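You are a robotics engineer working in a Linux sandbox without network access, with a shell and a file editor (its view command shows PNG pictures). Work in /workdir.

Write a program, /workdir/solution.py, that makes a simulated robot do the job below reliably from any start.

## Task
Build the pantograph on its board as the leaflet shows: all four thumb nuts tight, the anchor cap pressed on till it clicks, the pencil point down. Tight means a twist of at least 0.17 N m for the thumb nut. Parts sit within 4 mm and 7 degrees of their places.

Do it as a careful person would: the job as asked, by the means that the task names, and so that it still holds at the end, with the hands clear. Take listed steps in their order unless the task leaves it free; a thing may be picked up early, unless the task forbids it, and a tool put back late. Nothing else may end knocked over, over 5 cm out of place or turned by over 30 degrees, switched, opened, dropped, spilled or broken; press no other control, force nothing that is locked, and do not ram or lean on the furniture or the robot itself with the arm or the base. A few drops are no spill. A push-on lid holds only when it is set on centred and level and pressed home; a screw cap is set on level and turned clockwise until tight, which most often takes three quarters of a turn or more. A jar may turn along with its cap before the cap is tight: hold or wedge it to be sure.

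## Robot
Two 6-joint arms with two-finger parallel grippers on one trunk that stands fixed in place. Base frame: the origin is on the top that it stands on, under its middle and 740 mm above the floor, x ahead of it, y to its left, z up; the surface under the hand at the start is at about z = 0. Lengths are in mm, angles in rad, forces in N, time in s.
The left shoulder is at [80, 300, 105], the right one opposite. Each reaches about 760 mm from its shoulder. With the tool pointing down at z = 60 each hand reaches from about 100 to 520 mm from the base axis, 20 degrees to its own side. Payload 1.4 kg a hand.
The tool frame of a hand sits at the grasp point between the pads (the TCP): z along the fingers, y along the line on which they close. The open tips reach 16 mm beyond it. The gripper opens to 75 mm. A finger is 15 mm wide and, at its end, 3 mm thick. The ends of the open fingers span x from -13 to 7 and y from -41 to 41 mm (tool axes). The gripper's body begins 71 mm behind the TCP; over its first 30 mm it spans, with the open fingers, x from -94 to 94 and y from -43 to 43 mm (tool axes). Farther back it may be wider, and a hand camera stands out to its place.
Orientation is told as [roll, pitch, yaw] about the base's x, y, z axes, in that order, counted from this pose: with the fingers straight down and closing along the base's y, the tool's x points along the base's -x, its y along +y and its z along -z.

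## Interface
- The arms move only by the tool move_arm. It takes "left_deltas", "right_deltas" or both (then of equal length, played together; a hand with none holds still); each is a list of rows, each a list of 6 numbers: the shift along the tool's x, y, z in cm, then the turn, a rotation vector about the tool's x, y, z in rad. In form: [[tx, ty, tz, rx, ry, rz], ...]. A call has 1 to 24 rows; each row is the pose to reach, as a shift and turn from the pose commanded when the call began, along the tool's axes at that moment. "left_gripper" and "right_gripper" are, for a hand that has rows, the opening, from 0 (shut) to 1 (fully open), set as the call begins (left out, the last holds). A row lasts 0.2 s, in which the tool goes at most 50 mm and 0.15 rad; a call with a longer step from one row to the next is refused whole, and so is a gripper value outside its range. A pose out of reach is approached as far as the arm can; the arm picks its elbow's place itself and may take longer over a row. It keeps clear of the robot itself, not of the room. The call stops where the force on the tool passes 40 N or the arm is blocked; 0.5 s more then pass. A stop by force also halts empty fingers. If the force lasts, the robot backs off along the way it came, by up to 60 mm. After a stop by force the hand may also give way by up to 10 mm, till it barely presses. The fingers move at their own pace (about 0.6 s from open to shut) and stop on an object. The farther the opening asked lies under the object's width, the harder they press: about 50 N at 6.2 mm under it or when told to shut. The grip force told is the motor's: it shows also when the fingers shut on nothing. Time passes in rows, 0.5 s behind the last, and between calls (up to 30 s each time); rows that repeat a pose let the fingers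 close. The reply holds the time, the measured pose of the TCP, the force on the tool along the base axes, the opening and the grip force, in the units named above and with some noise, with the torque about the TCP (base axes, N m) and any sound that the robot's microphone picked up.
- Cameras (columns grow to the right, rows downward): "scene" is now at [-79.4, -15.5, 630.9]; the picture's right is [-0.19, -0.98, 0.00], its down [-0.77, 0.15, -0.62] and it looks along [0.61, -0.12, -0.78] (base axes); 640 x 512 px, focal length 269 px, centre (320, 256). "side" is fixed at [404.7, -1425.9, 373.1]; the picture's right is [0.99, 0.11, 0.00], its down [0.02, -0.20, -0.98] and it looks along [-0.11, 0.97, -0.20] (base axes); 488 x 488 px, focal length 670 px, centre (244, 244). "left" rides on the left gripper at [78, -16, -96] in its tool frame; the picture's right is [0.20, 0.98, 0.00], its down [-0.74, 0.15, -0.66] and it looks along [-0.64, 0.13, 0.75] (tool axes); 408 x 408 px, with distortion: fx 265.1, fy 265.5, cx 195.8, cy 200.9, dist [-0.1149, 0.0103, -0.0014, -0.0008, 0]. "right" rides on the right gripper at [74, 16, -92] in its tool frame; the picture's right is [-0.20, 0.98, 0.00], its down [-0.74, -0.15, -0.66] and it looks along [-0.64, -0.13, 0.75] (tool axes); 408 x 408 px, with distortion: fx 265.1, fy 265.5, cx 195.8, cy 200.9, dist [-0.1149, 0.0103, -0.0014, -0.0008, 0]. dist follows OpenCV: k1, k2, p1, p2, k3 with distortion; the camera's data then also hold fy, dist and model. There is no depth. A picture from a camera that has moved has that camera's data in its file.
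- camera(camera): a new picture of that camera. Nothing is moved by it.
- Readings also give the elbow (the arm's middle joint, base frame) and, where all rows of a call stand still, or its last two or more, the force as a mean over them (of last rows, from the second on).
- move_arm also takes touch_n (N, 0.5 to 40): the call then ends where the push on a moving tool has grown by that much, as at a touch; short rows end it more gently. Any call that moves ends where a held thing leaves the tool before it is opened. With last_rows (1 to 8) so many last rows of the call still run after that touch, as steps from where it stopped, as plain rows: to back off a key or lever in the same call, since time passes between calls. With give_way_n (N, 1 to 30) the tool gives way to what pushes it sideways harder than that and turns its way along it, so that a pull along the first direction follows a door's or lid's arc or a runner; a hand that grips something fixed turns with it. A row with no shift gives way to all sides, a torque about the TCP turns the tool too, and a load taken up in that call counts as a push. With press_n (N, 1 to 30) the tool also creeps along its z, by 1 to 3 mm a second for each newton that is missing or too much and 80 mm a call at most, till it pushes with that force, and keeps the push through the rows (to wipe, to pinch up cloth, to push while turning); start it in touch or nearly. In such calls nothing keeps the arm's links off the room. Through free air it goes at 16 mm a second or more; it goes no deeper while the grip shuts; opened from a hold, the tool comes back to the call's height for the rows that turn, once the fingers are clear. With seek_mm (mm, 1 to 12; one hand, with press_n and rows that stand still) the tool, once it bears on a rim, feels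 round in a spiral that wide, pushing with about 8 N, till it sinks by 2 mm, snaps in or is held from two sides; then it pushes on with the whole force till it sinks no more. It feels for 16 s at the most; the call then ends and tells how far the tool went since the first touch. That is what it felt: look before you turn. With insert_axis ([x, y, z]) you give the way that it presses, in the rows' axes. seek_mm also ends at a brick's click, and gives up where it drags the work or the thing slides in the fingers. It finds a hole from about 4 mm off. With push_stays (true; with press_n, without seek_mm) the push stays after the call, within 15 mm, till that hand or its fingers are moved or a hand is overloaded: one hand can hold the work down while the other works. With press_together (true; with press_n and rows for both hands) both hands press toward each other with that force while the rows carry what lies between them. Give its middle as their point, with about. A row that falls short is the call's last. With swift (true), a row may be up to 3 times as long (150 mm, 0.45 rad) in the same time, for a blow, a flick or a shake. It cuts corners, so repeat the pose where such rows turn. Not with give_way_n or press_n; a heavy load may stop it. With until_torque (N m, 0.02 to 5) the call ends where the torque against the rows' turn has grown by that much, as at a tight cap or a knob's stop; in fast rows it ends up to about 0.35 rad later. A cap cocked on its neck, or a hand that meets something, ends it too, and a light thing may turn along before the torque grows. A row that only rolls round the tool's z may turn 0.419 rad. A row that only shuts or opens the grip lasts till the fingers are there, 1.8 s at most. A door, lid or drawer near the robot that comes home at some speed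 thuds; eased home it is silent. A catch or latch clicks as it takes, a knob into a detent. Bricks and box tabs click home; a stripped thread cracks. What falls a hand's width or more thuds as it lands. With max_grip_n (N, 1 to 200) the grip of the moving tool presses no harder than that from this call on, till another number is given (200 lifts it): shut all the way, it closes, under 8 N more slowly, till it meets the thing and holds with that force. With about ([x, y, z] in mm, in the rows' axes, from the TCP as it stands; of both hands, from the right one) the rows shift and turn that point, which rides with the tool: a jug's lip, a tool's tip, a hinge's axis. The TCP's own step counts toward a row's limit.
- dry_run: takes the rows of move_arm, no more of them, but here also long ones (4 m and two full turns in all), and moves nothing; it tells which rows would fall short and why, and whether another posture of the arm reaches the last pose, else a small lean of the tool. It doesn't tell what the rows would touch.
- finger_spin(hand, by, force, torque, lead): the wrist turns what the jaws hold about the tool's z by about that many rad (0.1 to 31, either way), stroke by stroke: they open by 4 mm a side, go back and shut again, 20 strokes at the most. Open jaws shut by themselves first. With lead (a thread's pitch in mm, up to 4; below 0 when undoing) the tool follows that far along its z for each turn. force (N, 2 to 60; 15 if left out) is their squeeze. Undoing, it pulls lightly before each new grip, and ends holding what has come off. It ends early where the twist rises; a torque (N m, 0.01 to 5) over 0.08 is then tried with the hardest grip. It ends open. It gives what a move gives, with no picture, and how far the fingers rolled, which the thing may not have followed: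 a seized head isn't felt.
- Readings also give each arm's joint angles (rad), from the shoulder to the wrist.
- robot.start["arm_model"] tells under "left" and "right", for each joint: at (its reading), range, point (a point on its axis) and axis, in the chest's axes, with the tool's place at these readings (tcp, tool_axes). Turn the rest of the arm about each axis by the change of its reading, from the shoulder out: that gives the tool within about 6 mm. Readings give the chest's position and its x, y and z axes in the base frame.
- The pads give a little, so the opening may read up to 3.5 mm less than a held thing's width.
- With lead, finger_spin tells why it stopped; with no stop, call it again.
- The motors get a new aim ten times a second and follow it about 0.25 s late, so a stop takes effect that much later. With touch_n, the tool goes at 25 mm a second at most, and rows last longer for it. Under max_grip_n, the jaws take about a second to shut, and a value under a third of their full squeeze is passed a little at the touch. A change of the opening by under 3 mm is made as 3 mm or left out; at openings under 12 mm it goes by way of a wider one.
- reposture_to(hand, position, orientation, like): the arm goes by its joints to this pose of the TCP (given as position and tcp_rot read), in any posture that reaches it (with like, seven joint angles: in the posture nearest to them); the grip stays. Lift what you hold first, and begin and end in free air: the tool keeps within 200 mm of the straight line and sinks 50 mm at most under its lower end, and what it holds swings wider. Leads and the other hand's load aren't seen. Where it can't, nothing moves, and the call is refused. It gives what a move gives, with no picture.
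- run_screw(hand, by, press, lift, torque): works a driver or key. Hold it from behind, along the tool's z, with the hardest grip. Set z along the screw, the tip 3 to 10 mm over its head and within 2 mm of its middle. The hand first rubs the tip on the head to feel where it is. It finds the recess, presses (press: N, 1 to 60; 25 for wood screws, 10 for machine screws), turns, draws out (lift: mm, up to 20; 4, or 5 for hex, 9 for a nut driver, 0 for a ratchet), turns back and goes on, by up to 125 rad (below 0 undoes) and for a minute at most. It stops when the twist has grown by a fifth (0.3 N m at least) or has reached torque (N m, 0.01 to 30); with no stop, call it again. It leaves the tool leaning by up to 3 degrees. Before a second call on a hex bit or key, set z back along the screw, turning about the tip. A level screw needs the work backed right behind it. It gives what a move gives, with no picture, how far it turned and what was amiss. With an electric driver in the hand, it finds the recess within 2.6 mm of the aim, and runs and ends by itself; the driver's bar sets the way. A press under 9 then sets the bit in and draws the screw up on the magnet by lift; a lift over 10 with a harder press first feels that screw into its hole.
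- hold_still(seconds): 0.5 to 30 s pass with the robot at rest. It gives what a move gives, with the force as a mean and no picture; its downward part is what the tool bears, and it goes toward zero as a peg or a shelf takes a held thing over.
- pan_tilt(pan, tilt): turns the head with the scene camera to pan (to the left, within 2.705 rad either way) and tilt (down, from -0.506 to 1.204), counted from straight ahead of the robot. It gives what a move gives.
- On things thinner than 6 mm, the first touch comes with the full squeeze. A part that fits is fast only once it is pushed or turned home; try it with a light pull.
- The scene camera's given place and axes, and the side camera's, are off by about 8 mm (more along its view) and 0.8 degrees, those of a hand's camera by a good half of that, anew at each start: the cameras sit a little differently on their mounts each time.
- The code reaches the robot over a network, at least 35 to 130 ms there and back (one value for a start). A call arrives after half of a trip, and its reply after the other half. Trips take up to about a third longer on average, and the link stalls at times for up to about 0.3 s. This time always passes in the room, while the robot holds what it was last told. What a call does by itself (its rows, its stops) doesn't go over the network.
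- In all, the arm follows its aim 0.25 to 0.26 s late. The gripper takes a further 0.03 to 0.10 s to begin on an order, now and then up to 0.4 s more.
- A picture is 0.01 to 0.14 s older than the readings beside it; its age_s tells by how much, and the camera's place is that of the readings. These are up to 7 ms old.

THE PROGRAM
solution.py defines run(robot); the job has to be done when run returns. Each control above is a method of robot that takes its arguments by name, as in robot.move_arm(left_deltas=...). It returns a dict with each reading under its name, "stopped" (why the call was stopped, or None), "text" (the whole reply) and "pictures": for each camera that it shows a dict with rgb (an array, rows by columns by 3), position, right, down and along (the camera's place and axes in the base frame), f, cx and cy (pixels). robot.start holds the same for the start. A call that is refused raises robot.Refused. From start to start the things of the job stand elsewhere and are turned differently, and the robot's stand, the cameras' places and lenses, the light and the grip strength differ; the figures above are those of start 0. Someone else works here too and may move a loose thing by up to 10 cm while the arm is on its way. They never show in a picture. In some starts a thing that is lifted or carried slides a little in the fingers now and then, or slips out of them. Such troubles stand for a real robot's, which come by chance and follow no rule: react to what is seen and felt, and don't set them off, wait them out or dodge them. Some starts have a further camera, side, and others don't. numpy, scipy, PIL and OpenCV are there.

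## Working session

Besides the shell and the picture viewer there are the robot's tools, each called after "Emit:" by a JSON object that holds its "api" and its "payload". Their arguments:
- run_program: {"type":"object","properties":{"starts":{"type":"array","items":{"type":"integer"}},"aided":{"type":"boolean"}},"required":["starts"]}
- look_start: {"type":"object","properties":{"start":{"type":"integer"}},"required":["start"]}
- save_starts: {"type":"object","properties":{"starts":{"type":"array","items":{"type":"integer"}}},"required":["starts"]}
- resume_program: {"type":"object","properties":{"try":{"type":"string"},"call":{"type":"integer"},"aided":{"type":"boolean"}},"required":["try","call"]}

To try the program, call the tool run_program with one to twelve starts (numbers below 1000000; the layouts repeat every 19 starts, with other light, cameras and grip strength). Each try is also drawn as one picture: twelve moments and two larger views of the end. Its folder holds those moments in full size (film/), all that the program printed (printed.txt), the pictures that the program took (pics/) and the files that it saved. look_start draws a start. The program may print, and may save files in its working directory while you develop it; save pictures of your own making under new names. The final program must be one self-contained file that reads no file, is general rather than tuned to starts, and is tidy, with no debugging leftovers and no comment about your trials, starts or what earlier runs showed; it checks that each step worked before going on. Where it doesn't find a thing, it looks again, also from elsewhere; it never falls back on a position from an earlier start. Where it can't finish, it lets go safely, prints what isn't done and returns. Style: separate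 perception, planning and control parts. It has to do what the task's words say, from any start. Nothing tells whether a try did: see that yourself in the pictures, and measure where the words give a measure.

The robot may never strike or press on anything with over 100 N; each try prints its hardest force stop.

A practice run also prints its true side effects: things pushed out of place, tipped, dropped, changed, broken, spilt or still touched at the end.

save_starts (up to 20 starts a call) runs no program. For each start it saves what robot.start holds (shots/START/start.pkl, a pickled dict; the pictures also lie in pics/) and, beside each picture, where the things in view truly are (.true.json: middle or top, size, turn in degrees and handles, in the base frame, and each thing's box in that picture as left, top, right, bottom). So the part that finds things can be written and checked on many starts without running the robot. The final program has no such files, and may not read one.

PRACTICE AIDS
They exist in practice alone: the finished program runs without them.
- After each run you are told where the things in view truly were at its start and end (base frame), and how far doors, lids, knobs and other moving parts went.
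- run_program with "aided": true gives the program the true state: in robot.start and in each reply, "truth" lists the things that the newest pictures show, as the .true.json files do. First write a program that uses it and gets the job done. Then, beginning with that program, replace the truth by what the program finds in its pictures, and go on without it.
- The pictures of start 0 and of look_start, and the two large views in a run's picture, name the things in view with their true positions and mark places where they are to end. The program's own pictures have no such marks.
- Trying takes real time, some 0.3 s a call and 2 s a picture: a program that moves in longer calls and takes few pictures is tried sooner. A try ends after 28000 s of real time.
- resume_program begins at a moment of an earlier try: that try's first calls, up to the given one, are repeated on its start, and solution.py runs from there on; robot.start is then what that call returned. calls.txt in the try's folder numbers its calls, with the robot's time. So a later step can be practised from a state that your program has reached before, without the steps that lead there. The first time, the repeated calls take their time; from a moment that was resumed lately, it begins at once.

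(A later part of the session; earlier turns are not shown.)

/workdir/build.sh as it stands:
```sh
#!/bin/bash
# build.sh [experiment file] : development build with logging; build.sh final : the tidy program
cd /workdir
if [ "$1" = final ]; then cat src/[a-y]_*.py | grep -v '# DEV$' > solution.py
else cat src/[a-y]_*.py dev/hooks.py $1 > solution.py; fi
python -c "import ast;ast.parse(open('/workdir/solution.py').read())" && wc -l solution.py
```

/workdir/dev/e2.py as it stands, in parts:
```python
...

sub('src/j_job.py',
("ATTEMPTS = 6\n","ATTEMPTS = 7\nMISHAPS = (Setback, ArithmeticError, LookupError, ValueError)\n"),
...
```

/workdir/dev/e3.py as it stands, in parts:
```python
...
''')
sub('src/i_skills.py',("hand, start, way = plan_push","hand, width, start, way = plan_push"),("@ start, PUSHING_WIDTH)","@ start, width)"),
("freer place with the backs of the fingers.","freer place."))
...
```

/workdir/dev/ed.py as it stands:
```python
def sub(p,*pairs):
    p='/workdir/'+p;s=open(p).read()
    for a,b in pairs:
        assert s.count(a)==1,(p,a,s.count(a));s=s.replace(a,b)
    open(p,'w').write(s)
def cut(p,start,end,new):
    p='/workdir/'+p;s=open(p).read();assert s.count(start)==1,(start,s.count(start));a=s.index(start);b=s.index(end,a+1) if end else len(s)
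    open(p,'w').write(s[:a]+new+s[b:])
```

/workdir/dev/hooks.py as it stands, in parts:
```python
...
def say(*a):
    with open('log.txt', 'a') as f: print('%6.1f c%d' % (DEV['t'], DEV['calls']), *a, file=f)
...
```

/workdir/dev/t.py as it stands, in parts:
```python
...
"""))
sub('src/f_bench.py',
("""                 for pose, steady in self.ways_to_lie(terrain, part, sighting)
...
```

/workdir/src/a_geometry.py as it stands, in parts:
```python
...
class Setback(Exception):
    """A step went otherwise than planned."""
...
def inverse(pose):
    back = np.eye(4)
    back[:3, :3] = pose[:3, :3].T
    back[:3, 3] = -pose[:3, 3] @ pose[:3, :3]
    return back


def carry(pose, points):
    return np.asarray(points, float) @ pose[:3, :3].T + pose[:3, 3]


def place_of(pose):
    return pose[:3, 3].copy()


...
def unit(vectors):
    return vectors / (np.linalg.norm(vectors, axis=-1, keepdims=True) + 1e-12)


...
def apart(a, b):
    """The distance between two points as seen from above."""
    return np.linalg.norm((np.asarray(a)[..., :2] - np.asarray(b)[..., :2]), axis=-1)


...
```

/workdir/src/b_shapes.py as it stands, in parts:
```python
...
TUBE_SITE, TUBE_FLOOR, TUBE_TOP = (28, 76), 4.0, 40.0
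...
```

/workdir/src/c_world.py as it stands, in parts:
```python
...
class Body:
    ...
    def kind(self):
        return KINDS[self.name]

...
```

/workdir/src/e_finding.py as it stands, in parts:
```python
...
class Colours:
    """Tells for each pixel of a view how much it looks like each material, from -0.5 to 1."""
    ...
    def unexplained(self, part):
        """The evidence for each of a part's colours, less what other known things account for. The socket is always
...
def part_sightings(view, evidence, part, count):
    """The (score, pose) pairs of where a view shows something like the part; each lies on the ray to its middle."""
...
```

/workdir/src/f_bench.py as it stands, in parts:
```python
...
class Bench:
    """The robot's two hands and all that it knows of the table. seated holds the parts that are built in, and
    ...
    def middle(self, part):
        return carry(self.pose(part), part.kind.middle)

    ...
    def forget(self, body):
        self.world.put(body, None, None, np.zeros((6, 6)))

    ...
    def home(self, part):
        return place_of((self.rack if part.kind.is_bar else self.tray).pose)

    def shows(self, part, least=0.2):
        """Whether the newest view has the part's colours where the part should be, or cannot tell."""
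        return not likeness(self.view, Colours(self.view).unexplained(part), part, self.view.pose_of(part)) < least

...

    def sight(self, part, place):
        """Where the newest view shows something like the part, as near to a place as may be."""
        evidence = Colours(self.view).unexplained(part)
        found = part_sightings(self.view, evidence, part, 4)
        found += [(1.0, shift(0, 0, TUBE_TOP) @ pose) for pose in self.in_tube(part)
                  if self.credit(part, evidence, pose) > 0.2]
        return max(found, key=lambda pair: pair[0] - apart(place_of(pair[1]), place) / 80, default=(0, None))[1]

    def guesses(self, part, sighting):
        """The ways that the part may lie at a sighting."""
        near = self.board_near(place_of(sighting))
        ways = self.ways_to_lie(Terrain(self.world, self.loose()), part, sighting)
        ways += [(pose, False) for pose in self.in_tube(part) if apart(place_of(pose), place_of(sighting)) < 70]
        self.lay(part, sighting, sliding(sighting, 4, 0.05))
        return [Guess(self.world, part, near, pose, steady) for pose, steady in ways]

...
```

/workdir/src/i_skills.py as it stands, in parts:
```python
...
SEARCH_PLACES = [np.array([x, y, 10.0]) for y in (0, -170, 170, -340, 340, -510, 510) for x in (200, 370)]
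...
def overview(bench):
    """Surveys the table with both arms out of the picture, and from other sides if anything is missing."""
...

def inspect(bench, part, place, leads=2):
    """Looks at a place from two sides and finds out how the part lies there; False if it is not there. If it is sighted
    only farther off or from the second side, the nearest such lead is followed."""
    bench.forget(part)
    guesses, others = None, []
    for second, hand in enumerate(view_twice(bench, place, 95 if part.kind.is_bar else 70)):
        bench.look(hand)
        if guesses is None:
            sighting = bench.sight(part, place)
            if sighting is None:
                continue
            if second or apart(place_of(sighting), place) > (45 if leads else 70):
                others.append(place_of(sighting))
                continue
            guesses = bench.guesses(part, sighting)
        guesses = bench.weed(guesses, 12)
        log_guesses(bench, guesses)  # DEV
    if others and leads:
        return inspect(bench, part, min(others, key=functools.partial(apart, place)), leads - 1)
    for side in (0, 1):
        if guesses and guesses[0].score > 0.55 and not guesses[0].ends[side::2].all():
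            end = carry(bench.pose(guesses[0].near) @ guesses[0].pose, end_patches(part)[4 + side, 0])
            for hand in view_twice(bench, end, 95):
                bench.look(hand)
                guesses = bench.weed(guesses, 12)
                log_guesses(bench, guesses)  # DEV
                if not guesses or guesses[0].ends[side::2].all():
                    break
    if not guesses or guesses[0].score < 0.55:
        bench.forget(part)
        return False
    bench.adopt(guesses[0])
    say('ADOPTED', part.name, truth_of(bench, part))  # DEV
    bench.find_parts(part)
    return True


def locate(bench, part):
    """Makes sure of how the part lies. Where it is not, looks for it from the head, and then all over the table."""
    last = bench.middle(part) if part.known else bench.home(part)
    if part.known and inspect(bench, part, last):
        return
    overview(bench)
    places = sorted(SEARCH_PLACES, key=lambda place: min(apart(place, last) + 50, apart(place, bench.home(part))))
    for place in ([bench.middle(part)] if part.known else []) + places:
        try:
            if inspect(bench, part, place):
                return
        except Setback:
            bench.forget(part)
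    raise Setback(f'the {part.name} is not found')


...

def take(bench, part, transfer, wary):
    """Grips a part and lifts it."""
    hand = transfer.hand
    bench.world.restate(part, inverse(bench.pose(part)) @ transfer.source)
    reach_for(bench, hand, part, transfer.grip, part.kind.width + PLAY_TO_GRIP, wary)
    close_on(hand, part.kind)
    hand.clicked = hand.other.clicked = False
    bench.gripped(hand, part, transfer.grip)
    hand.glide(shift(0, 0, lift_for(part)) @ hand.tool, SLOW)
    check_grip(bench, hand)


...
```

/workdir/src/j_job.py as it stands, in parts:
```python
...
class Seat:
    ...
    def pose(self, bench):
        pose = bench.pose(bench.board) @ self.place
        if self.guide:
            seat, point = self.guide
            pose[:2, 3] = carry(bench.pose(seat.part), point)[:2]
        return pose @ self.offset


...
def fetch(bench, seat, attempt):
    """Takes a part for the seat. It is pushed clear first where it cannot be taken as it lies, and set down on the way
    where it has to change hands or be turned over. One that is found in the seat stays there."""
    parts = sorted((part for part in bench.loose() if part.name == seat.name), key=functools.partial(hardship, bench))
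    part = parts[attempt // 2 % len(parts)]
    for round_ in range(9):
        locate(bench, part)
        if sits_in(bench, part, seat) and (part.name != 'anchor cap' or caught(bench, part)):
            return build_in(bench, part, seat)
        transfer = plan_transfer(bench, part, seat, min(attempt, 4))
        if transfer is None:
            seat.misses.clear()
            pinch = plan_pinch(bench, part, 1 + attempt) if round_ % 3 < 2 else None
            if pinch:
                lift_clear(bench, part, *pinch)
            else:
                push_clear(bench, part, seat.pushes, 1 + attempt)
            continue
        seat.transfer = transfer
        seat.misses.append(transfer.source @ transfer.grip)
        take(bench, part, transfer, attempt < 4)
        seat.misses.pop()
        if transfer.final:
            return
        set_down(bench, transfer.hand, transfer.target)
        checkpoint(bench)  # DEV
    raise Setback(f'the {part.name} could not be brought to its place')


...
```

```bash
cd /workdir; cat > /tmp/e1.py <<'EOF'
from ed import *
cut('src/f_bench.py','    def sight(self, part, place):','        found += [(1.0','''    def sight(self, part, place, vain):
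        """Where the newest view shows something like the part, as near to a place as may be, but not toward the spots
        where it has been sought in vain."""
        evidence, eye = Colours(self.view).unexplained(part), place_of(self.pose(self.view.camera))
        found = [(score, pose) for score, pose in part_sightings(self.view, evidence, part, 4 + len(vain))
                 if all(np.linalg.norm(np.cross(unit(place_of(pose) - eye), spot - eye)) > 20 for spot in vain)]
''')
sub('src/f_bench.py',('''    def shows(self, part, least=0.2):''','''    def blind_spot(self):
        """The place that the pencil in its tube hides from the head."""
        tube = carry(self.pose(self.tray), (*TUBE_SITE, 10))
        return tube + 50 * unit((tube - place_of(self.head.pose)) * [1, 1, 0])

    def shows(self, part, least=0.2):'''))
sub('src/i_skills.py',
('''def inspect(bench, part, place, leads=2):
    """Looks at a place from two sides and finds out how the part lies there; False if it is not there. If it is sighted
    only farther off or from the second side, the nearest such lead is followed."""
''','''def inspect(bench, part, place, least, vain, leads=2):
    """Looks at a place from two sides and finds out how the part lies there; False if it is not there. If it is sighted
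    only farther off or from the second side, the nearest such lead is followed. A guess has to score least; the spot of
    one that does not is added to vain."""
'''),
('bench.sight(part, place)','bench.sight(part, place, vain)'),
('inspect(bench, part, min(others, key=functools.partial(apart, place)), leads - 1)','inspect(bench, part, min(others, key=functools.partial(apart, place)), least, vain, leads - 1)'),
('if guesses and guesses[0].score > 0.55 and not','if guesses and guesses[0].score > least and not'),
('''    if not guesses or guesses[0].score < 0.55:
''','''    if not guesses or guesses[0].score < least:
        vain += [carry(bench.pose(guess.near) @ guess.pose, part.kind.middle) for guess in (guesses or [])[:1]]
'''))
cut('src/i_skills.py','def locate(bench, part):','        except Setback:\n            bench.forget(part)\n    raise Setback(f\'the {part.name} is not found','''def locate(bench, part, wary):
    """Makes sure of how the part lies. Where it is not, looks for it from the head, and then all over the table. Shade
    can pass for a black part, so a wary search asks more of one."""
    least = 0.7 if wary and 'black' in part.kind.colours else 0.55
    last, vain = bench.middle(part) if part.known else bench.home(part), []
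    if part.known and inspect(bench, part, last, least, []):
        return
    overview(bench)
    places = sorted(SEARCH_PLACES, key=lambda place: min(apart(place, last) + 50, apart(place, bench.home(part))))
    places[:0] = ([bench.middle(part)] if part.known else []) + ([] if part.kind.is_bar else [bench.blind_spot()])
    for place in places:
        try:
            if inspect(bench, part, place, least, vain):
                return
''')
sub('src/j_job.py',('''    part = parts[attempt // 2 % len(parts)]
''','''    part, wary = parts[attempt // 2 % len(parts)], attempt < 4
'''),('        locate(bench, part)\n','        locate(bench, part, wary)\n'),('take(bench, part, transfer, attempt < 4)','take(bench, part, transfer, wary)'))
EOF
PYTHONPATH=dev python /tmp/e1.py; sed -n 55,112p src/i_skills.py; grep -n "locate(\|inspect(\|\.sight(" src/*.py
cat > exp/n1.py <<'EOF'
# black pivots that stand off the tray are never taken from a general view: the search has to find them
_find = Bench.find
def find(self, part, evidence, terrain):
    _find(self, part, evidence, terrain)
    if part.name == 'black pivot' and part.known and part.parent is None and self.middle(part)[0] > 170 and (np.abs(carry(inverse(self.pose(self.tray)), self.middle(part))[:2]) < 170).all():
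        say('BLINDED', self.middle(part)); self.forget(part)
Bench.find = find
_steps = leaflet_steps
def leaflet_steps(): return _steps()[:3]
def review(bench, steps): pass
EOF
./build.sh exp/n1.py
```

```text
        yield hand


def inspect(bench, part, place, least, vain, leads=2):
    """Looks at a place from two sides and finds out how the part lies there; False if it is not there. If it is sighted
    only farther off or from the second side, the nearest such lead is followed. A guess has to score least; the spot of
    one that does not is added to vain."""
    bench.forget(part)
    guesses, others = None, []
    for second, hand in enumerate(view_twice(bench, place, 95 if part.kind.is_bar else 70)):
        bench.look(hand)
        if guesses is None:
            sighting = bench.sight(part, place, vain)
            if sighting is None:
                continue
            if second or apart(place_of(sighting), place) > (45 if leads else 70):
                others.append(place_of(sighting))
                continue
            guesses = bench.guesses(part, sighting)
        guesses = bench.weed(guesses, 12)
        log_guesses(bench, guesses)  # DEV
    if others and leads:
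        return inspect(bench, part, min(others, key=functools.partial(apart, place)), least, vain, leads - 1)
    for side in (0, 1):
        if guesses and guesses[0].score > least and not guesses[0].ends[side::2].all():
            end = carry(bench.pose(guesses[0].near) @ guesses[0].pose, end_patches(part)[4 + side, 0])
            for hand in view_twice(bench, end, 95):
                bench.look(hand)
                guesses = bench.weed(guesses, 12)
                log_guesses(bench, guesses)  # DEV
                if not guesses or guesses[0].ends[side::2].all():
                    break
    if not guesses or guesses[0].score < least:
        vain += [carry(bench.pose(guess.near) @ guess.pose, part.kind.middle) for guess in (guesses or [])[:1]]
        bench.forget(part)
        return False
    bench.adopt(guesses[0])
    say('ADOPTED', part.name, truth_of(bench, part))  # DEV
    bench.find_parts(part)
    return True


def locate(bench, part, wary):
    """Makes sure of how the part lies. Where it is not, looks for it from the head, and then all over the table. Shade
    can pass for a black part, so a wary search asks more of one."""
    least = 0.7 if wary and 'black' in part.kind.colours else 0.55
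    last, vain = bench.middle(part) if part.known else bench.home(part), []
    if part.known and inspect(bench, part, last, least, []):
        return
    overview(bench)
    places = sorted(SEARCH_PLACES, key=lambda place: min(apart(place, last) + 50, apart(place, bench.home(part))))
    places[:0] = ([bench.middle(part)] if part.known else []) + ([] if part.kind.is_bar else [bench.blind_spot()])
    for place in places:
        try:
            if inspect(bench, part, place, least, vain):
                return
        except Setback:
            bench.forget(part)
src/i_skills.py:58:def inspect(bench, part, place, least, vain, leads=2):
src/i_skills.py:67:            sighting = bench.sight(part, place, vain)
src/i_skills.py:77:        return inspect(bench, part, min(others, key=functools.partial(apart, place)), least, vain, leads - 1)
src/i_skills.py:97:def locate(bench, part, wary):
src/i_skills.py:102:    if part.known and inspect(bench, part, last, least, []):
src/i_skills.py:109:            if inspect(bench, part, place, least, vain):
src/j_job.py:75:        locate(bench, part, wary)
2853 solution.py
```

Emit:
{"api": "run_program", "payload": {"starts": [414,1011,1003,407,406,409,413,417,403,400], "aided": true}}

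```text
start 414: the program ran to its end; ended at 326 s after 159 calls; force stops 0; side effects: none; picture: runs/055_start414/film.png
truly, at the start (base frame, mm): pantograph board middle [349.0, 130.0, 23.0], turned -84.0 degrees; pivot middle [373.0, -116.0, 34.0], turned -95.0 degrees; pivot middle [480.0, -240.0, 21.0], turned -56.0 degrees; pivot middle [363.0, -227.0, 34.0], turned -95.0 degrees; tracer pivot middle [358.0, -283.0, 34.0], turned -95.0 degrees; plain long bar middle [437.0, 482.0, 30.0], turned -82.0 degrees; socket bar middle [382.0, 474.0, 37.0], turned -82.0 degrees; short bar middle [326.0, 466.0, 30.0], turned -82.0 degrees; short bar middle [271.0, 458.0, 30.0], turned -82.0 degrees; thick pencil middle [433.0, -234.0, 44.0], turned -95.0 degrees; thumb nut middle [316.0, -88.0, 25.0], turned -144.0 degrees; thumb nut middle [438.0, -147.0, 25.0], turned 53.0 degrees; thumb nut middle [263.0, -227.0, 25.0], turned 149.0 degrees; thumb nut middle [483.0, -195.0, 7.0], turned -114.0 degrees; anchor cap middle [239.0, -320.0, 9.0], turned 167.0 degrees; bar board middle [354.0, 470.0, 13.0], turned -82.0 degrees
truly, at the end (base frame, mm): pantograph board middle [349.0, 130.0, 23.0], turned -84.0 degrees; pivot middle [421.0, 138.0, 32.0], turned -85.0 degrees; pivot middle [361.0, 64.0, 32.0], turned 156.0 degrees; pivot middle [347.0, 197.0, 32.0], turned 36.0 degrees; tracer pivot middle [357.0, -283.0, 34.0], turned -95.0 degrees; plain long bar middle [437.0, 482.0, 30.0], turned -82.0 degrees; socket bar middle [382.0, 474.0, 37.0], turned -82.0 degrees; short bar middle [326.0, 466.0, 30.0], turned -82.0 degrees; short bar middle [271.0, 458.0, 30.0], turned -82.0 degrees; thick pencil middle [433.0, -234.0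, 44.0], turned -95.0 degrees; thumb nut middle [316.0, -88.0, 25.0], turned -144.0 degrees; thumb nut middle [438.0, -147.0, 25.0], turned 53.0 degrees; thumb nut middle [263.0, -227.0, 25.0], turned 149.0 degrees; thumb nut middle [483.0, -195.0, 7.0], turned -114.0 degrees; anchor cap middle [239.0, -320.0, 9.0], turned 167.0 degrees; bar board middle [354.0, 470.0, 13.0], turned -82.0 degrees
170 DONE pivot in the left pocket 0
239 DONE pivot in the top pocket 0
248 SETBACK no clear way for the right hand
Trying again: no clear way for the right hand.
314 DONE pivot in the right pocket 1

start 1011: the program ran to its end; ended at 505 s after 252 calls; force stops 0; side effects: none; picture: runs/055_start1011/film.png
truly, at the start (base frame, mm): pantograph board middle [362.0, 131.0, 23.0], turned -92.0 degrees; pivot middle [380.0, -101.0, 34.0], turned -90.0 degrees; pivot middle [495.0, -199.0, 21.0], turned 45.0 degrees; pivot middle [315.0, -315.0, 21.0], turned 69.0 degrees; tracer pivot middle [267.0, -315.0, 21.0], turned 19.0 degrees; plain long bar middle [407.0, 470.0, 30.0], turned -83.0 degrees; socket bar middle [352.0, 463.0, 37.0], turned -83.0 degrees; short bar middle [296.0, 456.0, 30.0], turned -83.0 degrees; short bar middle [241.0, 450.0, 30.0], turned -83.0 degrees; thick pencil middle [451.0, -214.0, 44.0], turned -90.0 degrees; thumb nut middle [234.0, -99.0, 7.0], turned 142.0 degrees; thumb nut middle [411.0, -317.0, 9.0], turned 160.0 degrees; thumb nut middle [343.0, -190.0, 25.0], turned -70.0 degrees; thumb nut middle [483.0, -149.0, 25.0], turned 76.0 degrees; anchor cap middle [419.0, -248.0, 27.0], turned 1.0 degrees; bar board middle [324.0, 460.0, 13.0], turned -83.0 degrees
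truly, at the end (base frame, mm): pantograph board middle [362.0, 131.0, 23.0], turned -92.0 degrees; pivot middle [369.0, 198.0, 32.0], turned 86.0 degrees; pivot middle [434.0, 129.0, 32.0], turned 88.0 degrees; pivot middle [364.0, 64.0, 32.0], turned -152.0 degrees; tracer pivot middle [267.0, -315.0, 21.0], turned 19.0 degrees; plain long bar middle [407.0, 470.0, 30.0], turned -83.0 degrees; socket bar middle [352.0, 463.0, 37.0], turned -83.0 degrees; short bar middle [296.0, 456.0, 30.0], turned -83.0 degrees; short bar middle [241.0, 450.0, 30.0], turned -83.0 degrees; thick pencil middle [449.0, -213.0, 44.0], turned -90.0 degrees; thumb nut middle [234.0, -99.0, 7.0], turned 142.0 degrees; thumb nut middle [411.0, -316.0, 9.0], turned 160.0 degrees; thumb nut middle [343.0, -190.0, 25.0], turned -70.0 degrees; thumb nut middle [483.0, -149.0, 25.0], turned 76.0 degrees; anchor cap middle [419.0, -248.0, 27.0], turned 1.0 degrees; bar board middle [324.0, 460.0, 13.0], turned -83.0 degrees
145 DONE pivot in the left pocket 0
288 DONE pivot in the top pocket 0
487 DONE pivot in the right pocket 0

start 1003: the program ran to its end; ended at 325 s after 174 calls; force stops 0; side effects: none; picture: runs/055_start1003/film.png
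truly, at the start (base frame, mm): pantograph board middle [349.0, 130.0, 23.0], turned -84.0 degrees; pivot middle [373.0, -116.0, 34.0], turned -95.0 degrees; pivot middle [480.0, -240.0, 21.0], turned -56.0 degrees; pivot middle [363.0, -227.0, 34.0], turned -95.0 degrees; tracer pivot middle [358.0, -283.0, 34.0], turned -95.0 degrees; plain long bar middle [437.0, 482.0, 30.0], turned -82.0 degrees; socket bar middle [382.0, 474.0, 37.0], turned -82.0 degrees; short bar middle [326.0, 466.0, 30.0], turned -82.0 degrees; short bar middle [271.0, 458.0, 30.0], turned -82.0 degrees; thick pencil middle [433.0, -234.0, 44.0], turned -95.0 degrees; thumb nut middle [316.0, -88.0, 25.0], turned -144.0 degrees; thumb nut middle [438.0, -147.0, 25.0], turned 53.0 degrees; thumb nut middle [263.0, -227.0, 25.0], turned 149.0 degrees; thumb nut middle [483.0, -195.0, 7.0], turned -114.0 degrees; anchor cap middle [239.0, -320.0, 9.0], turned 167.0 degrees; bar board middle [354.0, 470.0, 13.0], turned -82.0 degrees
truly, at the end (base frame, mm): pantograph board middle [349.0, 130.0, 23.0], turned -84.0 degrees; pivot middle [347.0, 198.0, 32.0], turned 97.0 degrees; pivot middle [361.0, 63.0, 32.0], turned 156.0 degrees; pivot middle [421.0, 138.0, 32.0], turned -27.0 degrees; tracer pivot middle [357.0, -283.0, 34.0], turned -95.0 degrees; plain long bar middle [437.0, 482.0, 30.0], turned -82.0 degrees; socket bar middle [382.0, 474.0, 37.0], turned -82.0 degrees; short bar middle [326.0, 466.0, 30.0], turned -82.0 degrees; short bar middle [271.0, 458.0, 30.0], turned -82.0 degrees; thick pencil middle [433.0, -234.0, 44.0], turned -95.0 degrees; thumb nut middle [316.0, -88.0, 25.0], turned -144.0 degrees; thumb nut middle [438.0, -147.0, 25.0], turned 53.0 degrees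; thumb nut middle [263.0, -227.0, 25.0], turned 149.0 degrees; thumb nut middle [483.0, -195.0, 7.0], turned -114.0 degrees; anchor cap middle [239.0, -320.0, 9.0], turned 167.0 degrees; bar board middle [354.0, 470.0, 13.0], turned -82.0 degrees
126 DONE pivot in the left pocket 0
197 DONE pivot in the top pocket 0
308 DONE pivot in the right pocket 0

start 407: the program ran to its end; ended at 251 s after 143 calls; force stops 0; side effects: none; picture: runs/055_start407/film.png
truly, at the start (base frame, mm): pantograph board middle [356.0, 82.0, 23.0], turned -87.0 degrees; pivot middle [380.0, -151.0, 34.0], turned -90.0 degrees; pivot middle [380.0, -207.0, 34.0], turned -90.0 degrees; pivot middle [500.0, -271.0, 21.0], turned 109.0 degrees; tracer pivot middle [426.0, -366.0, 21.0], turned 155.0 degrees; plain long bar middle [448.0, 427.0, 30.0], turned -86.0 degrees; socket bar middle [392.0, 423.0, 37.0], turned -86.0 degrees; short bar middle [337.0, 419.0, 30.0], turned -86.0 degrees; short bar middle [281.0, 416.0, 30.0], turned -86.0 degrees; thick pencil middle [451.0, -264.0, 44.0], turned -90.0 degrees; thumb nut middle [228.0, -132.0, 7.0], turned 119.0 degrees; thumb nut middle [283.0, -344.0, 25.0], turned 172.0 degrees; thumb nut middle [304.0, -207.0, 25.0], turned -172.0 degrees; thumb nut middle [497.0, -350.0, 10.0], turned 171.0 degrees; anchor cap middle [478.0, -204.0, 27.0], turned -176.0 degrees; pivot board middle [375.0, -235.0, 20.0], turned -90.0 degrees
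truly, at the end (base frame, mm): pantograph board middle [356.0, 82.0, 23.0], turned -87.0 degrees; pivot middle [428.0, 86.0, 32.0], turned -29.0 degrees; pivot middle [357.0, 149.0, 32.0], turned -27.0 degrees; pivot middle [365.0, 15.0, 32.0], turned 155.0 degrees; tracer pivot middle [426.0, -366.0, 21.0], turned 155.0 degrees; plain long bar middle [448.0, 427.0, 30.0], turned -86.0 degrees; socket bar middle [392.0, 423.0, 37.0], turned -86.0 degrees; short bar middle [337.0, 419.0, 30.0], turned -86.0 degrees; short bar middle [281.0, 416.0, 30.0], turned -86.0 degrees; thick pencil middle [451.0, -264.0, 44.0], turned -90.0 degrees; thumb nut middle [228.0, -132.0, 7.0], turned 119.0 degrees; thumb nut middle [283.0, -344.0, 25.0], turned 172.0 degrees; thumb nut middle [304.0, -207.0, 25.0], turned -172.0 degrees; thumb nut middle [497.0, -350.0, 10.0], turned 171.0 degrees; anchor cap middle [478.0, -204.0, 27.0], turned -176.0 degrees; blue drape middle [365.0, 663.0, 18.0], its own corners [[331.0, 676.0, 1.0], [266.0, 603.0, 19.0], [424.0, 651.0, 1.0], [385.0, 747.0, 1.0]], 28% lying open
100 DONE pivot in the left pocket 0
154 DONE pivot in the top pocket 0
233 DONE pivot in the right pocket 0

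start 406: the program ran to its end; ended at 232 s after 145 calls; force stops 0; side effects: none; picture: runs/055_start406/film.png
truly, at the start (base frame, mm): pantograph board middle [312.0, -22.0, 23.0], turned -93.0 degrees; pivot middle [330.0, -251.0, 34.0], turned -90.0 degrees; pivot middle [450.0, -433.0, 21.0], turned 37.0 degrees; pivot middle [330.0, -363.0, 34.0], turned -90.0 degrees; tracer pivot middle [323.0, -465.0, 21.0], turned -166.0 degrees; plain long bar middle [381.0, 326.0, 30.0], turned -86.0 degrees; socket bar middle [325.0, 322.0, 37.0], turned -86.0 degrees; short bar middle [269.0, 319.0, 30.0], turned -86.0 degrees; short bar middle [213.0, 315.0, 30.0], turned -86.0 degrees; thick pencil middle [401.0, -364.0, 44.0], turned -90.0 degrees; thumb nut middle [289.0, -263.0, 25.0], turned 20.0 degrees; thumb nut middle [228.0, -324.0, 25.0], turned -88.0 degrees; thumb nut middle [351.0, -310.0, 25.0], turned -148.0 degrees; thumb nut middle [387.0, -452.0, 25.0], turned 59.0 degrees; anchor cap middle [403.0, -399.0, 27.0], turned 140.0 degrees; pivot board middle [325.0, -335.0, 20.0], turned -90.0 degrees
truly, at the end (base frame, mm): pantograph board middle [312.0, -22.0, 23.0], turned -93.0 degrees; pivot middle [320.0, 45.0, 32.0], turned -92.0 degrees; pivot middle [314.0, -90.0, 32.0], turned 87.0 degrees; pivot middle [384.0, -26.0, 32.0], turned -90.0 degrees; tracer pivot middle [323.0, -465.0, 21.0], turned -166.0 degrees; plain long bar middle [381.0, 326.0, 30.0], turned -86.0 degrees; socket bar middle [325.0, 322.0, 37.0], turned -86.0 degrees; short bar middle [269.0, 319.0, 30.0], turned -86.0 degrees; short bar middle [213.0, 315.0, 30.0], turned -86.0 degrees; thick pencil middle [401.0, -364.0, 44.0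], turned -90.0 degrees; thumb nut middle [289.0, -263.0, 25.0], turned 21.0 degrees; thumb nut middle [228.0, -324.0, 25.0], turned -88.0 degrees; thumb nut middle [351.0, -310.0, 25.0], turned -147.0 degrees; thumb nut middle [387.0, -452.0, 25.0], turned 59.0 degrees; anchor cap middle [403.0, -399.0, 27.0], turned 140.0 degrees; blue drape middle [315.0, 563.0, 18.0], its own corners [[281.0, 576.0, 1.0], [216.0, 503.0, 19.0], [374.0, 551.0, 1.0], [335.0, 647.0, 1.0]], 28% lying open
99 DONE pivot in the left pocket 0
148 DONE pivot in the top pocket 0
223 DONE pivot in the right pocket 0

start 409: the program ran to its end; ended at 349 s after 186 calls; force stops 0; side effects: none; picture: runs/055_start409/film.png
truly, at the start (base frame, mm): pantograph board middle [301.0, 87.0, 23.0], turned -94.0 degrees; pivot middle [185.0, -158.0, 21.0], turned -46.0 degrees; pivot middle [367.0, -364.0, 21.0], turned -138.0 degrees; pivot middle [330.0, -263.0, 34.0], turned -90.0 degrees; tracer pivot middle [303.0, -365.0, 21.0], turned 57.0 degrees; plain long bar middle [389.0, 418.0, 30.0], turned -92.0 degrees; socket bar middle [333.0, 420.0, 37.0], turned -92.0 degrees; short bar middle [277.0, 422.0, 30.0], turned -92.0 degrees; short bar middle [221.0, 424.0, 30.0], turned -92.0 degrees; thick pencil middle [401.0, -264.0, 44.0], turned -90.0 degrees; thumb nut middle [356.0, -162.0, 25.0], turned -4.0 degrees; thumb nut middle [322.0, -324.0, 25.0], turned 0.0 degrees; thumb nut middle [257.0, -389.0, 7.0], turned 165.0 degrees; thumb nut middle [413.0, -194.0, 25.0], turned -98.0 degrees; anchor cap middle [267.0, -187.0, 27.0], turned 65.0 degrees; pivot board middle [325.0, -235.0, 20.0], turned -90.0 degrees
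truly, at the end (base frame, mm): pantograph board middle [301.0, 87.0, 23.0], turned -94.0 degrees; pivot middle [302.0, 19.0, 32.0], turned -93.0 degrees; pivot middle [373.0, 82.0, 32.0], turned -150.0 degrees; pivot middle [311.0, 153.0, 32.0], turned -32.0 degrees; tracer pivot middle [303.0, -365.0, 21.0], turned 57.0 degrees; plain long bar middle [389.0, 418.0, 30.0], turned -92.0 degrees; socket bar middle [333.0, 420.0, 37.0], turned -92.0 degrees; short bar middle [277.0, 422.0, 30.0], turned -92.0 degrees; short bar middle [221.0, 424.0, 30.0], turned -92.0 degrees; thick pencil middle [400.0, -264.0, 44.0], turned -90.0 degrees; thumb nut middle [356.0, -162.0, 25.0], turned -4.0 degrees; thumb nut middle [322.0, -324.0, 25.0], turned 0.0 degrees; thumb nut middle [257.0, -389.0, 7.0], turned 165.0 degrees; thumb nut middle [413.0, -194.0, 25.0], turned -98.0 degrees; anchor cap middle [267.0, -187.0, 27.0], turned 65.0 degrees; blue drape middle [315.0, 663.0, 18.0], its own corners [[281.0, 676.0, 1.0], [216.0, 603.0, 19.0], [374.0, 651.0, 1.0], [335.0, 747.0, 1.0]], 28% lying open
106 DONE pivot in the left pocket 0
191 DONE pivot in the top pocket 0
340 DONE pivot in the right pocket 0

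start 413: the program ran to its end; ended at 521 s after 249 calls; force stops 0; side effects: none; picture: runs/055_start413/film.png
truly, at the start (base frame, mm): pantograph board middle [301.0, 25.0, 23.0], turned -93.0 degrees; pivot middle [316.0, -200.0, 34.0], turned -87.0 degrees; pivot middle [450.0, -350.0, 21.0], turned -38.0 degrees; pivot middle [267.0, -420.0, 21.0], turned -161.0 degrees; tracer pivot middle [387.0, -414.0, 21.0], turned 17.0 degrees; plain long bar middle [378.0, 371.0, 30.0], turned -87.0 degrees; socket bar middle [322.0, 369.0, 37.0], turned -87.0 degrees; short bar middle [266.0, 366.0, 30.0], turned -87.0 degrees; short bar middle [210.0, 364.0, 30.0], turned -87.0 degrees; thick pencil middle [391.0, -309.0, 44.0], turned -87.0 degrees; thumb nut middle [194.0, -201.0, 12.0], turned -87.0 degrees; thumb nut middle [201.0, -397.0, 11.0], turned -45.0 degrees; thumb nut middle [256.0, -277.0, 25.0], turned 25.0 degrees; thumb nut middle [382.0, -266.0, 25.0], turned -88.0 degrees; anchor cap middle [345.0, -365.0, 27.0], turned 112.0 degrees; pivot board middle [315.0, -284.0, 20.0], turned -87.0 degrees
truly, at the end (base frame, mm): pantograph board middle [301.0, 25.0, 23.0], turned -93.0 degrees; pivot middle [309.0, 92.0, 32.0], turned -154.0 degrees; pivot middle [373.0, 22.0, 32.0], turned -92.0 degrees; pivot middle [303.0, -42.0, 32.0], turned -94.0 degrees; tracer pivot middle [387.0, -414.0, 21.0], turned 17.0 degrees; plain long bar middle [378.0, 371.0, 30.0], turned -87.0 degrees; socket bar middle [322.0, 369.0, 37.0], turned -87.0 degrees; short bar middle [266.0, 366.0, 30.0], turned -87.0 degrees; short bar middle [210.0, 364.0, 30.0], turned -87.0 degrees; thick pencil middle [391.0, -309.0, 44.0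], turned -87.0 degrees; thumb nut middle [194.0, -201.0, 12.0], turned -87.0 degrees; thumb nut middle [201.0, -397.0, 11.0], turned -45.0 degrees; thumb nut middle [256.0, -277.0, 25.0], turned 25.0 degrees; thumb nut middle [382.0, -266.0, 25.0], turned -87.0 degrees; anchor cap middle [345.0, -365.0, 27.0], turned 112.0 degrees; blue drape middle [315.0, 613.0, 18.0], its own corners [[281.0, 626.0, 1.0], [216.0, 553.0, 19.0], [374.0, 601.0, 1.0], [335.0, 697.0, 1.0]], 28% lying open
150 DONE pivot in the left pocket 0
235 DONE pivot in the top pocket 0
512 DONE pivot in the right pocket 0

start 417: the program ran to its end; ended at 340 s after 184 calls; force stops 0; side effects: none; picture: runs/055_start417/film.png
truly, at the start (base frame, mm): pantograph board middle [327.0, 18.0, 23.0], turned -90.0 degrees; pivot middle [380.0, -201.0, 34.0], turned -90.0 degrees; pivot middle [253.0, -396.0, 21.0], turned -158.0 degrees; pivot middle [499.0, -237.0, 21.0], turned 162.0 degrees; tracer pivot middle [380.0, -369.0, 34.0], turned -90.0 degrees; plain long bar middle [431.0, 362.0, 30.0], turned -78.0 degrees; socket bar middle [376.0, 350.0, 37.0], turned -78.0 degrees; short bar middle [321.0, 338.0, 30.0], turned -78.0 degrees; short bar middle [266.0, 326.0, 30.0], turned -78.0 degrees; thick pencil middle [451.0, -314.0, 44.0], turned -90.0 degrees; thumb nut middle [297.0, -226.0, 25.0], turned 15.0 degrees; thumb nut middle [425.0, -400.0, 25.0], turned 26.0 degrees; thumb nut middle [292.0, -312.0, 26.0], turned -172.0 degrees; thumb nut middle [483.0, -381.0, 25.0], turned -113.0 degrees; anchor cap middle [376.0, -323.0, 27.0], turned 141.0 degrees; pivot board middle [375.0, -285.0, 20.0], turned -90.0 degrees
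truly, at the end (base frame, mm): pantograph board middle [327.0, 18.0, 23.0], turned -90.0 degrees; pivot middle [399.0, 18.0, 32.0], turned 31.0 degrees; pivot middle [333.0, -49.0, 32.0], turned -89.0 degrees; pivot middle [332.0, 85.0, 32.0], turned -150.0 degrees; tracer pivot middle [380.0, -369.0, 34.0], turned -90.0 degrees; plain long bar middle [431.0, 362.0, 30.0], turned -78.0 degrees; socket bar middle [376.0, 350.0, 37.0], turned -78.0 degrees; short bar middle [321.0, 338.0, 30.0], turned -78.0 degrees; short bar middle [266.0, 326.0, 30.0], turned -78.0 degrees; thick pencil middle [451.0, -314.0, 44.0], turned -90.0 degrees; thumb nut middle [297.0, -226.0, 25.0], turned 15.0 degrees; thumb nut middle [425.0, -400.0, 25.0], turned 26.0 degrees; thumb nut middle [292.0, -312.0, 26.0], turned -172.0 degrees; thumb nut middle [483.0, -381.0, 25.0], turned -113.0 degrees; anchor cap middle [431.0, -251.0, 27.0], turned 172.0 degrees; blue drape middle [365.0, 613.0, 18.0], its own corners [[331.0, 626.0, 1.0], [266.0, 553.0, 19.0], [424.0, 601.0, 1.0], [385.0, 697.0, 1.0]], 28% lying open
161 DONE pivot in the left pocket 0
214 DONE pivot in the top pocket 0
331 DONE pivot in the right pocket 0

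start 403: the program ran to its end; ended at 925 s after 403 calls; force stops 0; side effects: none; picture: runs/055_start403/film.png
truly, at the start (base frame, mm): pantograph board middle [362.0, 131.0, 23.0], turned -92.0 degrees; pivot middle [380.0, -101.0, 34.0], turned -90.0 degrees; pivot middle [495.0, -199.0, 21.0], turned 45.0 degrees; pivot middle [315.0, -315.0, 21.0], turned 69.0 degrees; tracer pivot middle [267.0, -315.0, 21.0], turned 19.0 degrees; plain long bar middle [407.0, 470.0, 30.0], turned -83.0 degrees; socket bar middle [352.0, 463.0, 37.0], turned -83.0 degrees; short bar middle [296.0, 456.0, 30.0], turned -83.0 degrees; short bar middle [241.0, 450.0, 30.0], turned -83.0 degrees; thick pencil middle [451.0, -214.0, 44.0], turned -90.0 degrees; thumb nut middle [234.0, -99.0, 7.0], turned 142.0 degrees; thumb nut middle [411.0, -317.0, 9.0], turned 160.0 degrees; thumb nut middle [343.0, -190.0, 25.0], turned -70.0 degrees; thumb nut middle [483.0, -149.0, 25.0], turned 76.0 degrees; anchor cap middle [419.0, -248.0, 27.0], turned 1.0 degrees; bar board middle [324.0, 460.0, 13.0], turned -83.0 degrees
truly, at the end (base frame, mm): pantograph board middle [362.0, 131.0, 23.0], turned -92.0 degrees; pivot middle [369.0, 198.0, 32.0], turned 90.0 degrees; pivot middle [434.0, 129.0, 32.0], turned 148.0 degrees; pivot middle [365.0, 64.0, 32.0], turned -93.0 degrees; tracer pivot middle [267.0, -315.0, 21.0], turned 19.0 degrees; plain long bar middle [407.0, 470.0, 30.0], turned -83.0 degrees; socket bar middle [352.0, 463.0, 37.0], turned -83.0 degrees; short bar middle [296.0, 456.0, 30.0], turned -83.0 degrees; short bar middle [241.0, 450.0, 30.0], turned -83.0 degrees; thick pencil middle [451.0, -213.0, 44.0], turned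 -90.0 degrees; thumb nut middle [234.0, -99.0, 7.0], turned 142.0 degrees; thumb nut middle [411.0, -317.0, 9.0], turned 160.0 degrees; thumb nut middle [343.0, -190.0, 25.0], turned -70.0 degrees; thumb nut middle [483.0, -149.0, 25.0], turned 76.0 degrees; anchor cap middle [419.0, -248.0, 27.0], turned 1.0 degrees; bar board middle [324.0, 460.0, 13.0], turned -83.0 degrees
129 DONE pivot in the left pocket 0
264 DONE pivot in the top pocket 0
695 SETBACK the black pivot is not found
Trying again: the black pivot is not found.
906 DONE pivot in the right pocket 1

start 400: the program ran to its end; ended at 506 s after 234 calls; force stops 0; side effects: none; picture: runs/055_start400/film.png
truly, at the start (base frame, mm): pantograph board middle [308.0, 78.0, 23.0], turned -85.0 degrees; pivot middle [205.0, -164.0, 21.0], turned 120.0 degrees; pivot middle [330.0, -207.0, 34.0], turned -90.0 degrees; pivot middle [449.0, -206.0, 21.0], turned 113.0 degrees; tracer pivot middle [360.0, -371.0, 21.0], turned -146.0 degrees; plain long bar middle [358.0, 426.0, 30.0], turned -81.0 degrees; socket bar middle [303.0, 418.0, 37.0], turned -81.0 degrees; short bar middle [247.0, 409.0, 30.0], turned -81.0 degrees; short bar middle [192.0, 401.0, 30.0], turned -81.0 degrees; thick pencil middle [401.0, -264.0, 44.0], turned -90.0 degrees; thumb nut middle [363.0, -169.0, 25.0], turned -20.0 degrees; thumb nut middle [255.0, -207.0, 25.0], turned -90.0 degrees; thumb nut middle [294.0, -297.0, 25.0], turned 95.0 degrees; thumb nut middle [414.0, -362.0, 12.0], turned -179.0 degrees; anchor cap middle [208.0, -361.0, 9.0], turned -47.0 degrees; bar board middle [275.0, 413.0, 13.0], turned -81.0 degrees
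truly, at the end (base frame, mm): pantograph board middle [308.0, 78.0, 23.0], turned -85.0 degrees; pivot middle [319.0, 11.0, 32.0], turned 94.0 degrees; pivot middle [307.0, 145.0, 32.0], turned 157.0 degrees; pivot middle [380.0, 84.0, 32.0], turned 96.0 degrees; tracer pivot middle [360.0, -371.0, 21.0], turned -146.0 degrees; plain long bar middle [358.0, 426.0, 30.0], turned -81.0 degrees; socket bar middle [303.0, 418.0, 37.0], turned -81.0 degrees; short bar middle [247.0, 409.0, 30.0], turned -81.0 degrees; short bar middle [192.0, 401.0, 30.0], turned -81.0 degrees; thick pencil middle [401.0, -264.0, 44.0], turned -90.0 degrees; thumb nut middle [363.0, -169.0, 25.0], turned -20.0 degrees; thumb nut middle [255.0, -207.0, 25.0], turned -90.0 degrees; thumb nut middle [294.0, -297.0, 25.0], turned 95.0 degrees; thumb nut middle [414.0, -362.0, 12.0], turned -179.0 degrees; anchor cap middle [208.0, -361.0, 9.0], turned -47.0 degrees; blue drape middle [315.0, 663.0, 18.0], its own corners [[281.0, 676.0, 1.0], [216.0, 603.0, 19.0], [374.0, 651.0, 1.0], [335.0, 747.0, 1.0]], 28% lying open
144 DONE pivot in the left pocket 0
260 DONE pivot in the top pocket 0
495 DONE pivot in the right pocket 0
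```

```bash
cd /workdir; dev/lg 055_403 264 480 'CHECK' 150 | head -70; echo; dev/lg 055_414 238 290 'CHECK' 150 | head -20
```

```text
 264.2 c133 look 133 l: board 45 q0.98 d0.6/1; black_pivot 28 q0.94 d0.2/2; black_pivot 26 q0.92 d0.1/0
 264.2 c133 SEATED black pivot [-0.1 -0.02 -0.01 0.69 -0.39 0.15] true-est [-0. 0.5] low 11.0/11.1 tilt 0/0
 264.2 c133 DONE pivot in the top pocket 0
 269.9 c136 look 136 l: pivot_board 41 q0.98 d1.8/4; board 43 q0.88 d0.6/1
 269.9 c136 guesses 12 False 0.52 S0 z0 [((0.41), 0.4)] | 0.49 S0 z-0 [((0.37), 0.36)] | 0.47 S90 z-0 [((0.48), 0.34)] | 0.47 S0 z-0 [((0.32), 0.37)]
 278.7 c139 look 139 l: board 53 q0.98 d0.5/1; pivot_board 42 q0.85 d1.2/3
 278.7 c139 guesses 8 False 0.50 S90 z-1 [((0.28), 0.36), ((0.71), 0.4)] | 0.45 S0 z0 [((0.41), 0.4), ((0.12), 0.4)] | 0.45 S0 z-0 [((0.37), 0.36), ((
 290.4 c144 found black pivot 0.69 (([ 320.67, -310.78, -0.1 ]), (0.0))
 290.4 c144 BLINDED [ 320.67 -310.78 8.75]
 290.4 c144 look 144 s: board 149 q0.98 d0.2/0; bar_board 64 q0.93 d0.1/0; pivot_board 78 q0.84 d0.0/0
 292.7 c146 found black pivot 0.65 (([ 320.88, -309.87, -0.1 ]), (0.0))
 292.7 c146 BLINDED [ 320.88 -309.87 8.75]
 292.7 c146 look 146 s: board 135 q0.99 d0.2/0; bar_board 68 q0.65 d0.2/1; pivot_board 78 q0.84 d0.1/0
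 295.4 c148 found black pivot 0.83 (([ 320.8 , -309.13, -0.1 ]), (0.0))
 295.4 c148 BLINDED [ 320.8 -309.13 8.75]
 295.4 c148 look 148 s: board 149 q0.99 d0.2/0; bar_board 65 q0.97 d0.1/0; pivot_board 80 q0.83 d0.1/0
 301.5 c150 look 150 r: pivot_board 39 q0.95 d0.3/1
 312.5 c154 look 154 r: pivot_board 30 q0.74 d0.3/2
 316.3 c156 look 156 r: pivot_board 42 q0.83 d0.6/0
 316.3 c156 guesses 12 False 0.61 S90 z0 [((0.73), 0.38)] | 0.54 S90 z0 [((0.47), 0.5)] | 0.49 S90 z0 [((0.4), 0.46)] | 0.49 S90 z0 [((0.43), 0.42)]
 323.2 c158 look 158 r: pivot_board 41 q0.98 d0.3/1
 323.2 c158 guesses 12 False 0.09 S90 z0 [((0.73), 0.38), ((0.0), -0.98)] | 0.05 S90 z0 [((0.47), 0.5), ((0.0), -1.0)] | 0.05 S0 z-0 [((0.09), 0.54), 
 329.0 c161 look 161 r: pivot_board 59 q0.97 d0.4/1; board 12 q0.90 d0.3/0
 334.1 c163 look 163 r: pivot_board 39 q0.95 d0.5/2
 337.0 c165 look 165 r: pivot_board 48 q0.96 d0.3/1; board 119 q0.89 d0.1/0
 337.0 c165 guesses 12 False 0.73 S90 z0 [((0.74), 0.6)] | 0.71 S90 z0 [((0.71), 0.58)] | 0.70 u45 z-3 [((0.78), 0.61)] | 0.68 u97 z7 [((0.67), 0.69)]
 344.8 c168 look 168 r: board 70 q0.99 d0.4/1; pivot_board 48 q0.89 d0.2/0
 344.8 c168 guesses 8 False 0.51 S90 z-0 [((0.71), 0.58), ((0.1), 0.4)] | 0.48 S90 z0 [((0.61), 0.35), ((0.31), 0.4)] | 0.42 S90 z0 [((0.62), 0.43), (
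 348.1 c170 look 170 r: board 84 q0.99 d1.1/2; pivot_board 28 q0.74 d0.3/0
 348.1 c170 guesses 12 False 0.43 S90 z0 [((0.56), 0.19)] | 0.41 u112 z3 [((0.31), 0.52)] | 0.40 S90 z0 [((0.21), 0.48)] | 0.40 u49 z-0 [((0.28), 0.52
 358.4 c174 look 174 r: pivot_board 36 q0.97 d0.6/1; board 123 q0.88 d0.2/1
 358.4 c174 guesses 11 False 0.26 u152 z7 [((0.28), 0.48), ((0.09), 0.2)] | 0.20 u95 z8 [((0.31), 0.52), ((0.1), -0.12)] | 0.17 S90 z0 [((0.21), 0.48)
 365.8 c177 look 177 r: pivot_board 28 q0.84 d1.0/2
 365.8 c177 guesses 12 False 0.65 u99 z9 [((0.64), 0.66)] | 0.65 S90 z0 [((0.55), 0.62)] | 0.64 S90 z0 [((0.54), 0.61)] | 0.63 u69 z0 [((0.66), 0.6)]
 376.6 c181 look 181 r: pivot_board 37 q0.97 d0.5/2
 376.6 c181 guesses 12 False 0.48 S90 z-0 [((0.53), 0.44), ((0.33), 0.4)] | 0.31 S90 z-2 [((0.55), 0.62), ((0.21), -0.36)] | 0.31 S90 z-2 [((0.54), 0.
 380.4 c183 look 183 r: pivot_board 34 q0.86 d1.3/3
 388.9 c186 look 186 r: pivot_board 14 q0.87 d0.5/1
 391.9 c188 look 188 r: !pivot_board 26 q0.50 d0.7/1; pivot_board 97 q0.86 d0.8/2; pivot_board 96 q0.86 d0.9/2
 399.9 c191 look 191 r: pivot_board 30 q0.91 d0.4/1
 402.9 c193 look 193 r: pivot_board 27 q0.81 d0.3/0
 402.9 c193 guesses 12 False 0.54 u123 z18 [((0.32), 0.75)] | 0.52 u49 z19 [((0.3), 0.75)] | 0.52 u112 z23 [((0.33), 0.72)] | 0.52 u61 z19 [((0.32), 0
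 417.4 c197 look 197 r: pivot_board 40 q0.81 d0.9/2
 417.4 c197 guesses 12 False 0.40 u50 z13 [((0.3), 0.75), ((0.3), 0.27)] | 0.39 S90 z17 [((0.09), 0.73), ((0.25), 0.27)] | 0.36 S90 z18 [((0.22), 0.62
 420.9 c199 look 199 r: 
 433.0 c203 look 203 r: pivot_board 13 q0.86 d1.3/3
 438.3 c205 look 205 r: 
 447.5 c208 look 208 r: 
 450.7 c210 look 210 r: 
 455.7 c212 look 212 r: 
 463.5 c215 look 215 r: board 102 q0.92 d0.2/1; !pivot_board 21 q0.47 d0.3/1; !pivot_board 21 q0.47 d0.3/1; pivot_board 20 q0.57 d6.9/3
 463.5 c215 guesses 12 False 0.71 S90 z0 [((0.89), 0.42)] | 0.70 S90 z0 [((0.86), 0.42)] | 0.69 S90 z0 [((0.79), 0.47)] | 0.66 S90 z0 [((0.71), 0.48)]
 472.9 c218 look 218 r: pivot_board 15 q0.85 d0.5/1; board 62 q0.82 d0.7/1
 472.9 c218 guesses 12 False 0.62 S90 z0 [((0.86), 0.42), ((0.54), 0.42)] | 0.62 S90 z0 [((0.89), 0.42), ((0.55), 0.37)] | 0.56 S90 z1 [((0.79), 0.47)

 239.1 c117 look 117 l: board 45 q0.98 d0.5/1; black_pivot 23 q0.92 d0.3/13
 239.1 c117 SEATED black pivot [ -0.09 0.02 -0.01 -0.33 -3.18 -10.23] true-est [0.2 0.3] low 11.0/11.1 tilt 0/0
 239.1 c117 DONE pivot in the top pocket 0
 248.0 c120 SETBACK no clear way for the right hand
 253.1 c122 found black pivot 0.10 (([400.55, 621.39, -0.1 ]), (0.0))
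 253.1 c122 look 122 s: board 149 q0.96 d0.5/1; bar_board 63 q0.88 d0.4/1; pivot_board 86 q0.87 d0.1/0
 255.4 c124 found black pivot 0.00 False
 255.4 c124 look 124 s: board 149 q0.99 d0.1/0; bar_board 31 q0.75 d0.6/1; pivot_board 87 q0.87 d0.2/0
 258.0 c126 found black pivot 0.35 (([ 485.39, -247.06, -0.1 ]), (0.0))
 258.0 c126 BLINDED [ 485.39 -247.06 8.75]
 258.0 c126 look 126 s: board 150 q0.98 d0.2/1; bar_board 62 q0.96 d0.1/0; pivot_board 86 q0.87 d0.2/0
 263.7 c128 look 128 r: pivot_board 30 q0.97 d0.6/1
 263.7 c128 guesses 12 False 1.01 S0 z-0 [((0.96), 0.83)] | 1.01 S0 z-0 [((0.96), 0.83)] | 0.98 S0 z-0 [((0.91), 0.81)] | 0.91 u40 z-2 [((0.89), 0.92)
 277.7 c132 look 132 r: pivot_board 50 q0.96 d0.5/1
 277.7 c132 guesses 12 False 0.92 S0 z-0 [((0.96), 0.83), ((0.76), 0.66)] | 0.92 S0 z-0 [((0.96), 0.83), ((0.76), 0.66)] | 0.90 S0 z-0 [((0.91), 0.81)
 277.7 c132 ADOPTED black pivot true-est [-0. 0.2] low 0.0/-0.0 tilt 0/0
 277.7 c132 PLAN black pivot cost 2.6 take 1.1 direct 2.6 right final grip [ 0. 0. 36.] lean -0 q [ 0.23 0.71 -0.36 -0.34 0.02 1.21] [ 0.78 0.77 -0.51
 285.2 c135 look 135 r: black_pivot 35 q0.76 d0.1/26; pivot_board 33 q0.91 d0.8/2
 285.2 c135 drift 0.1
 287.7 c137 look 137 r: black_pivot 33 q0.66 d0.4/16; black_pivot 33 q0.66 d0.4/16; black_pivot 33 q0.66 d0.4/26; pivot_board 24 q0.96 d0.2/1; black_p
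```

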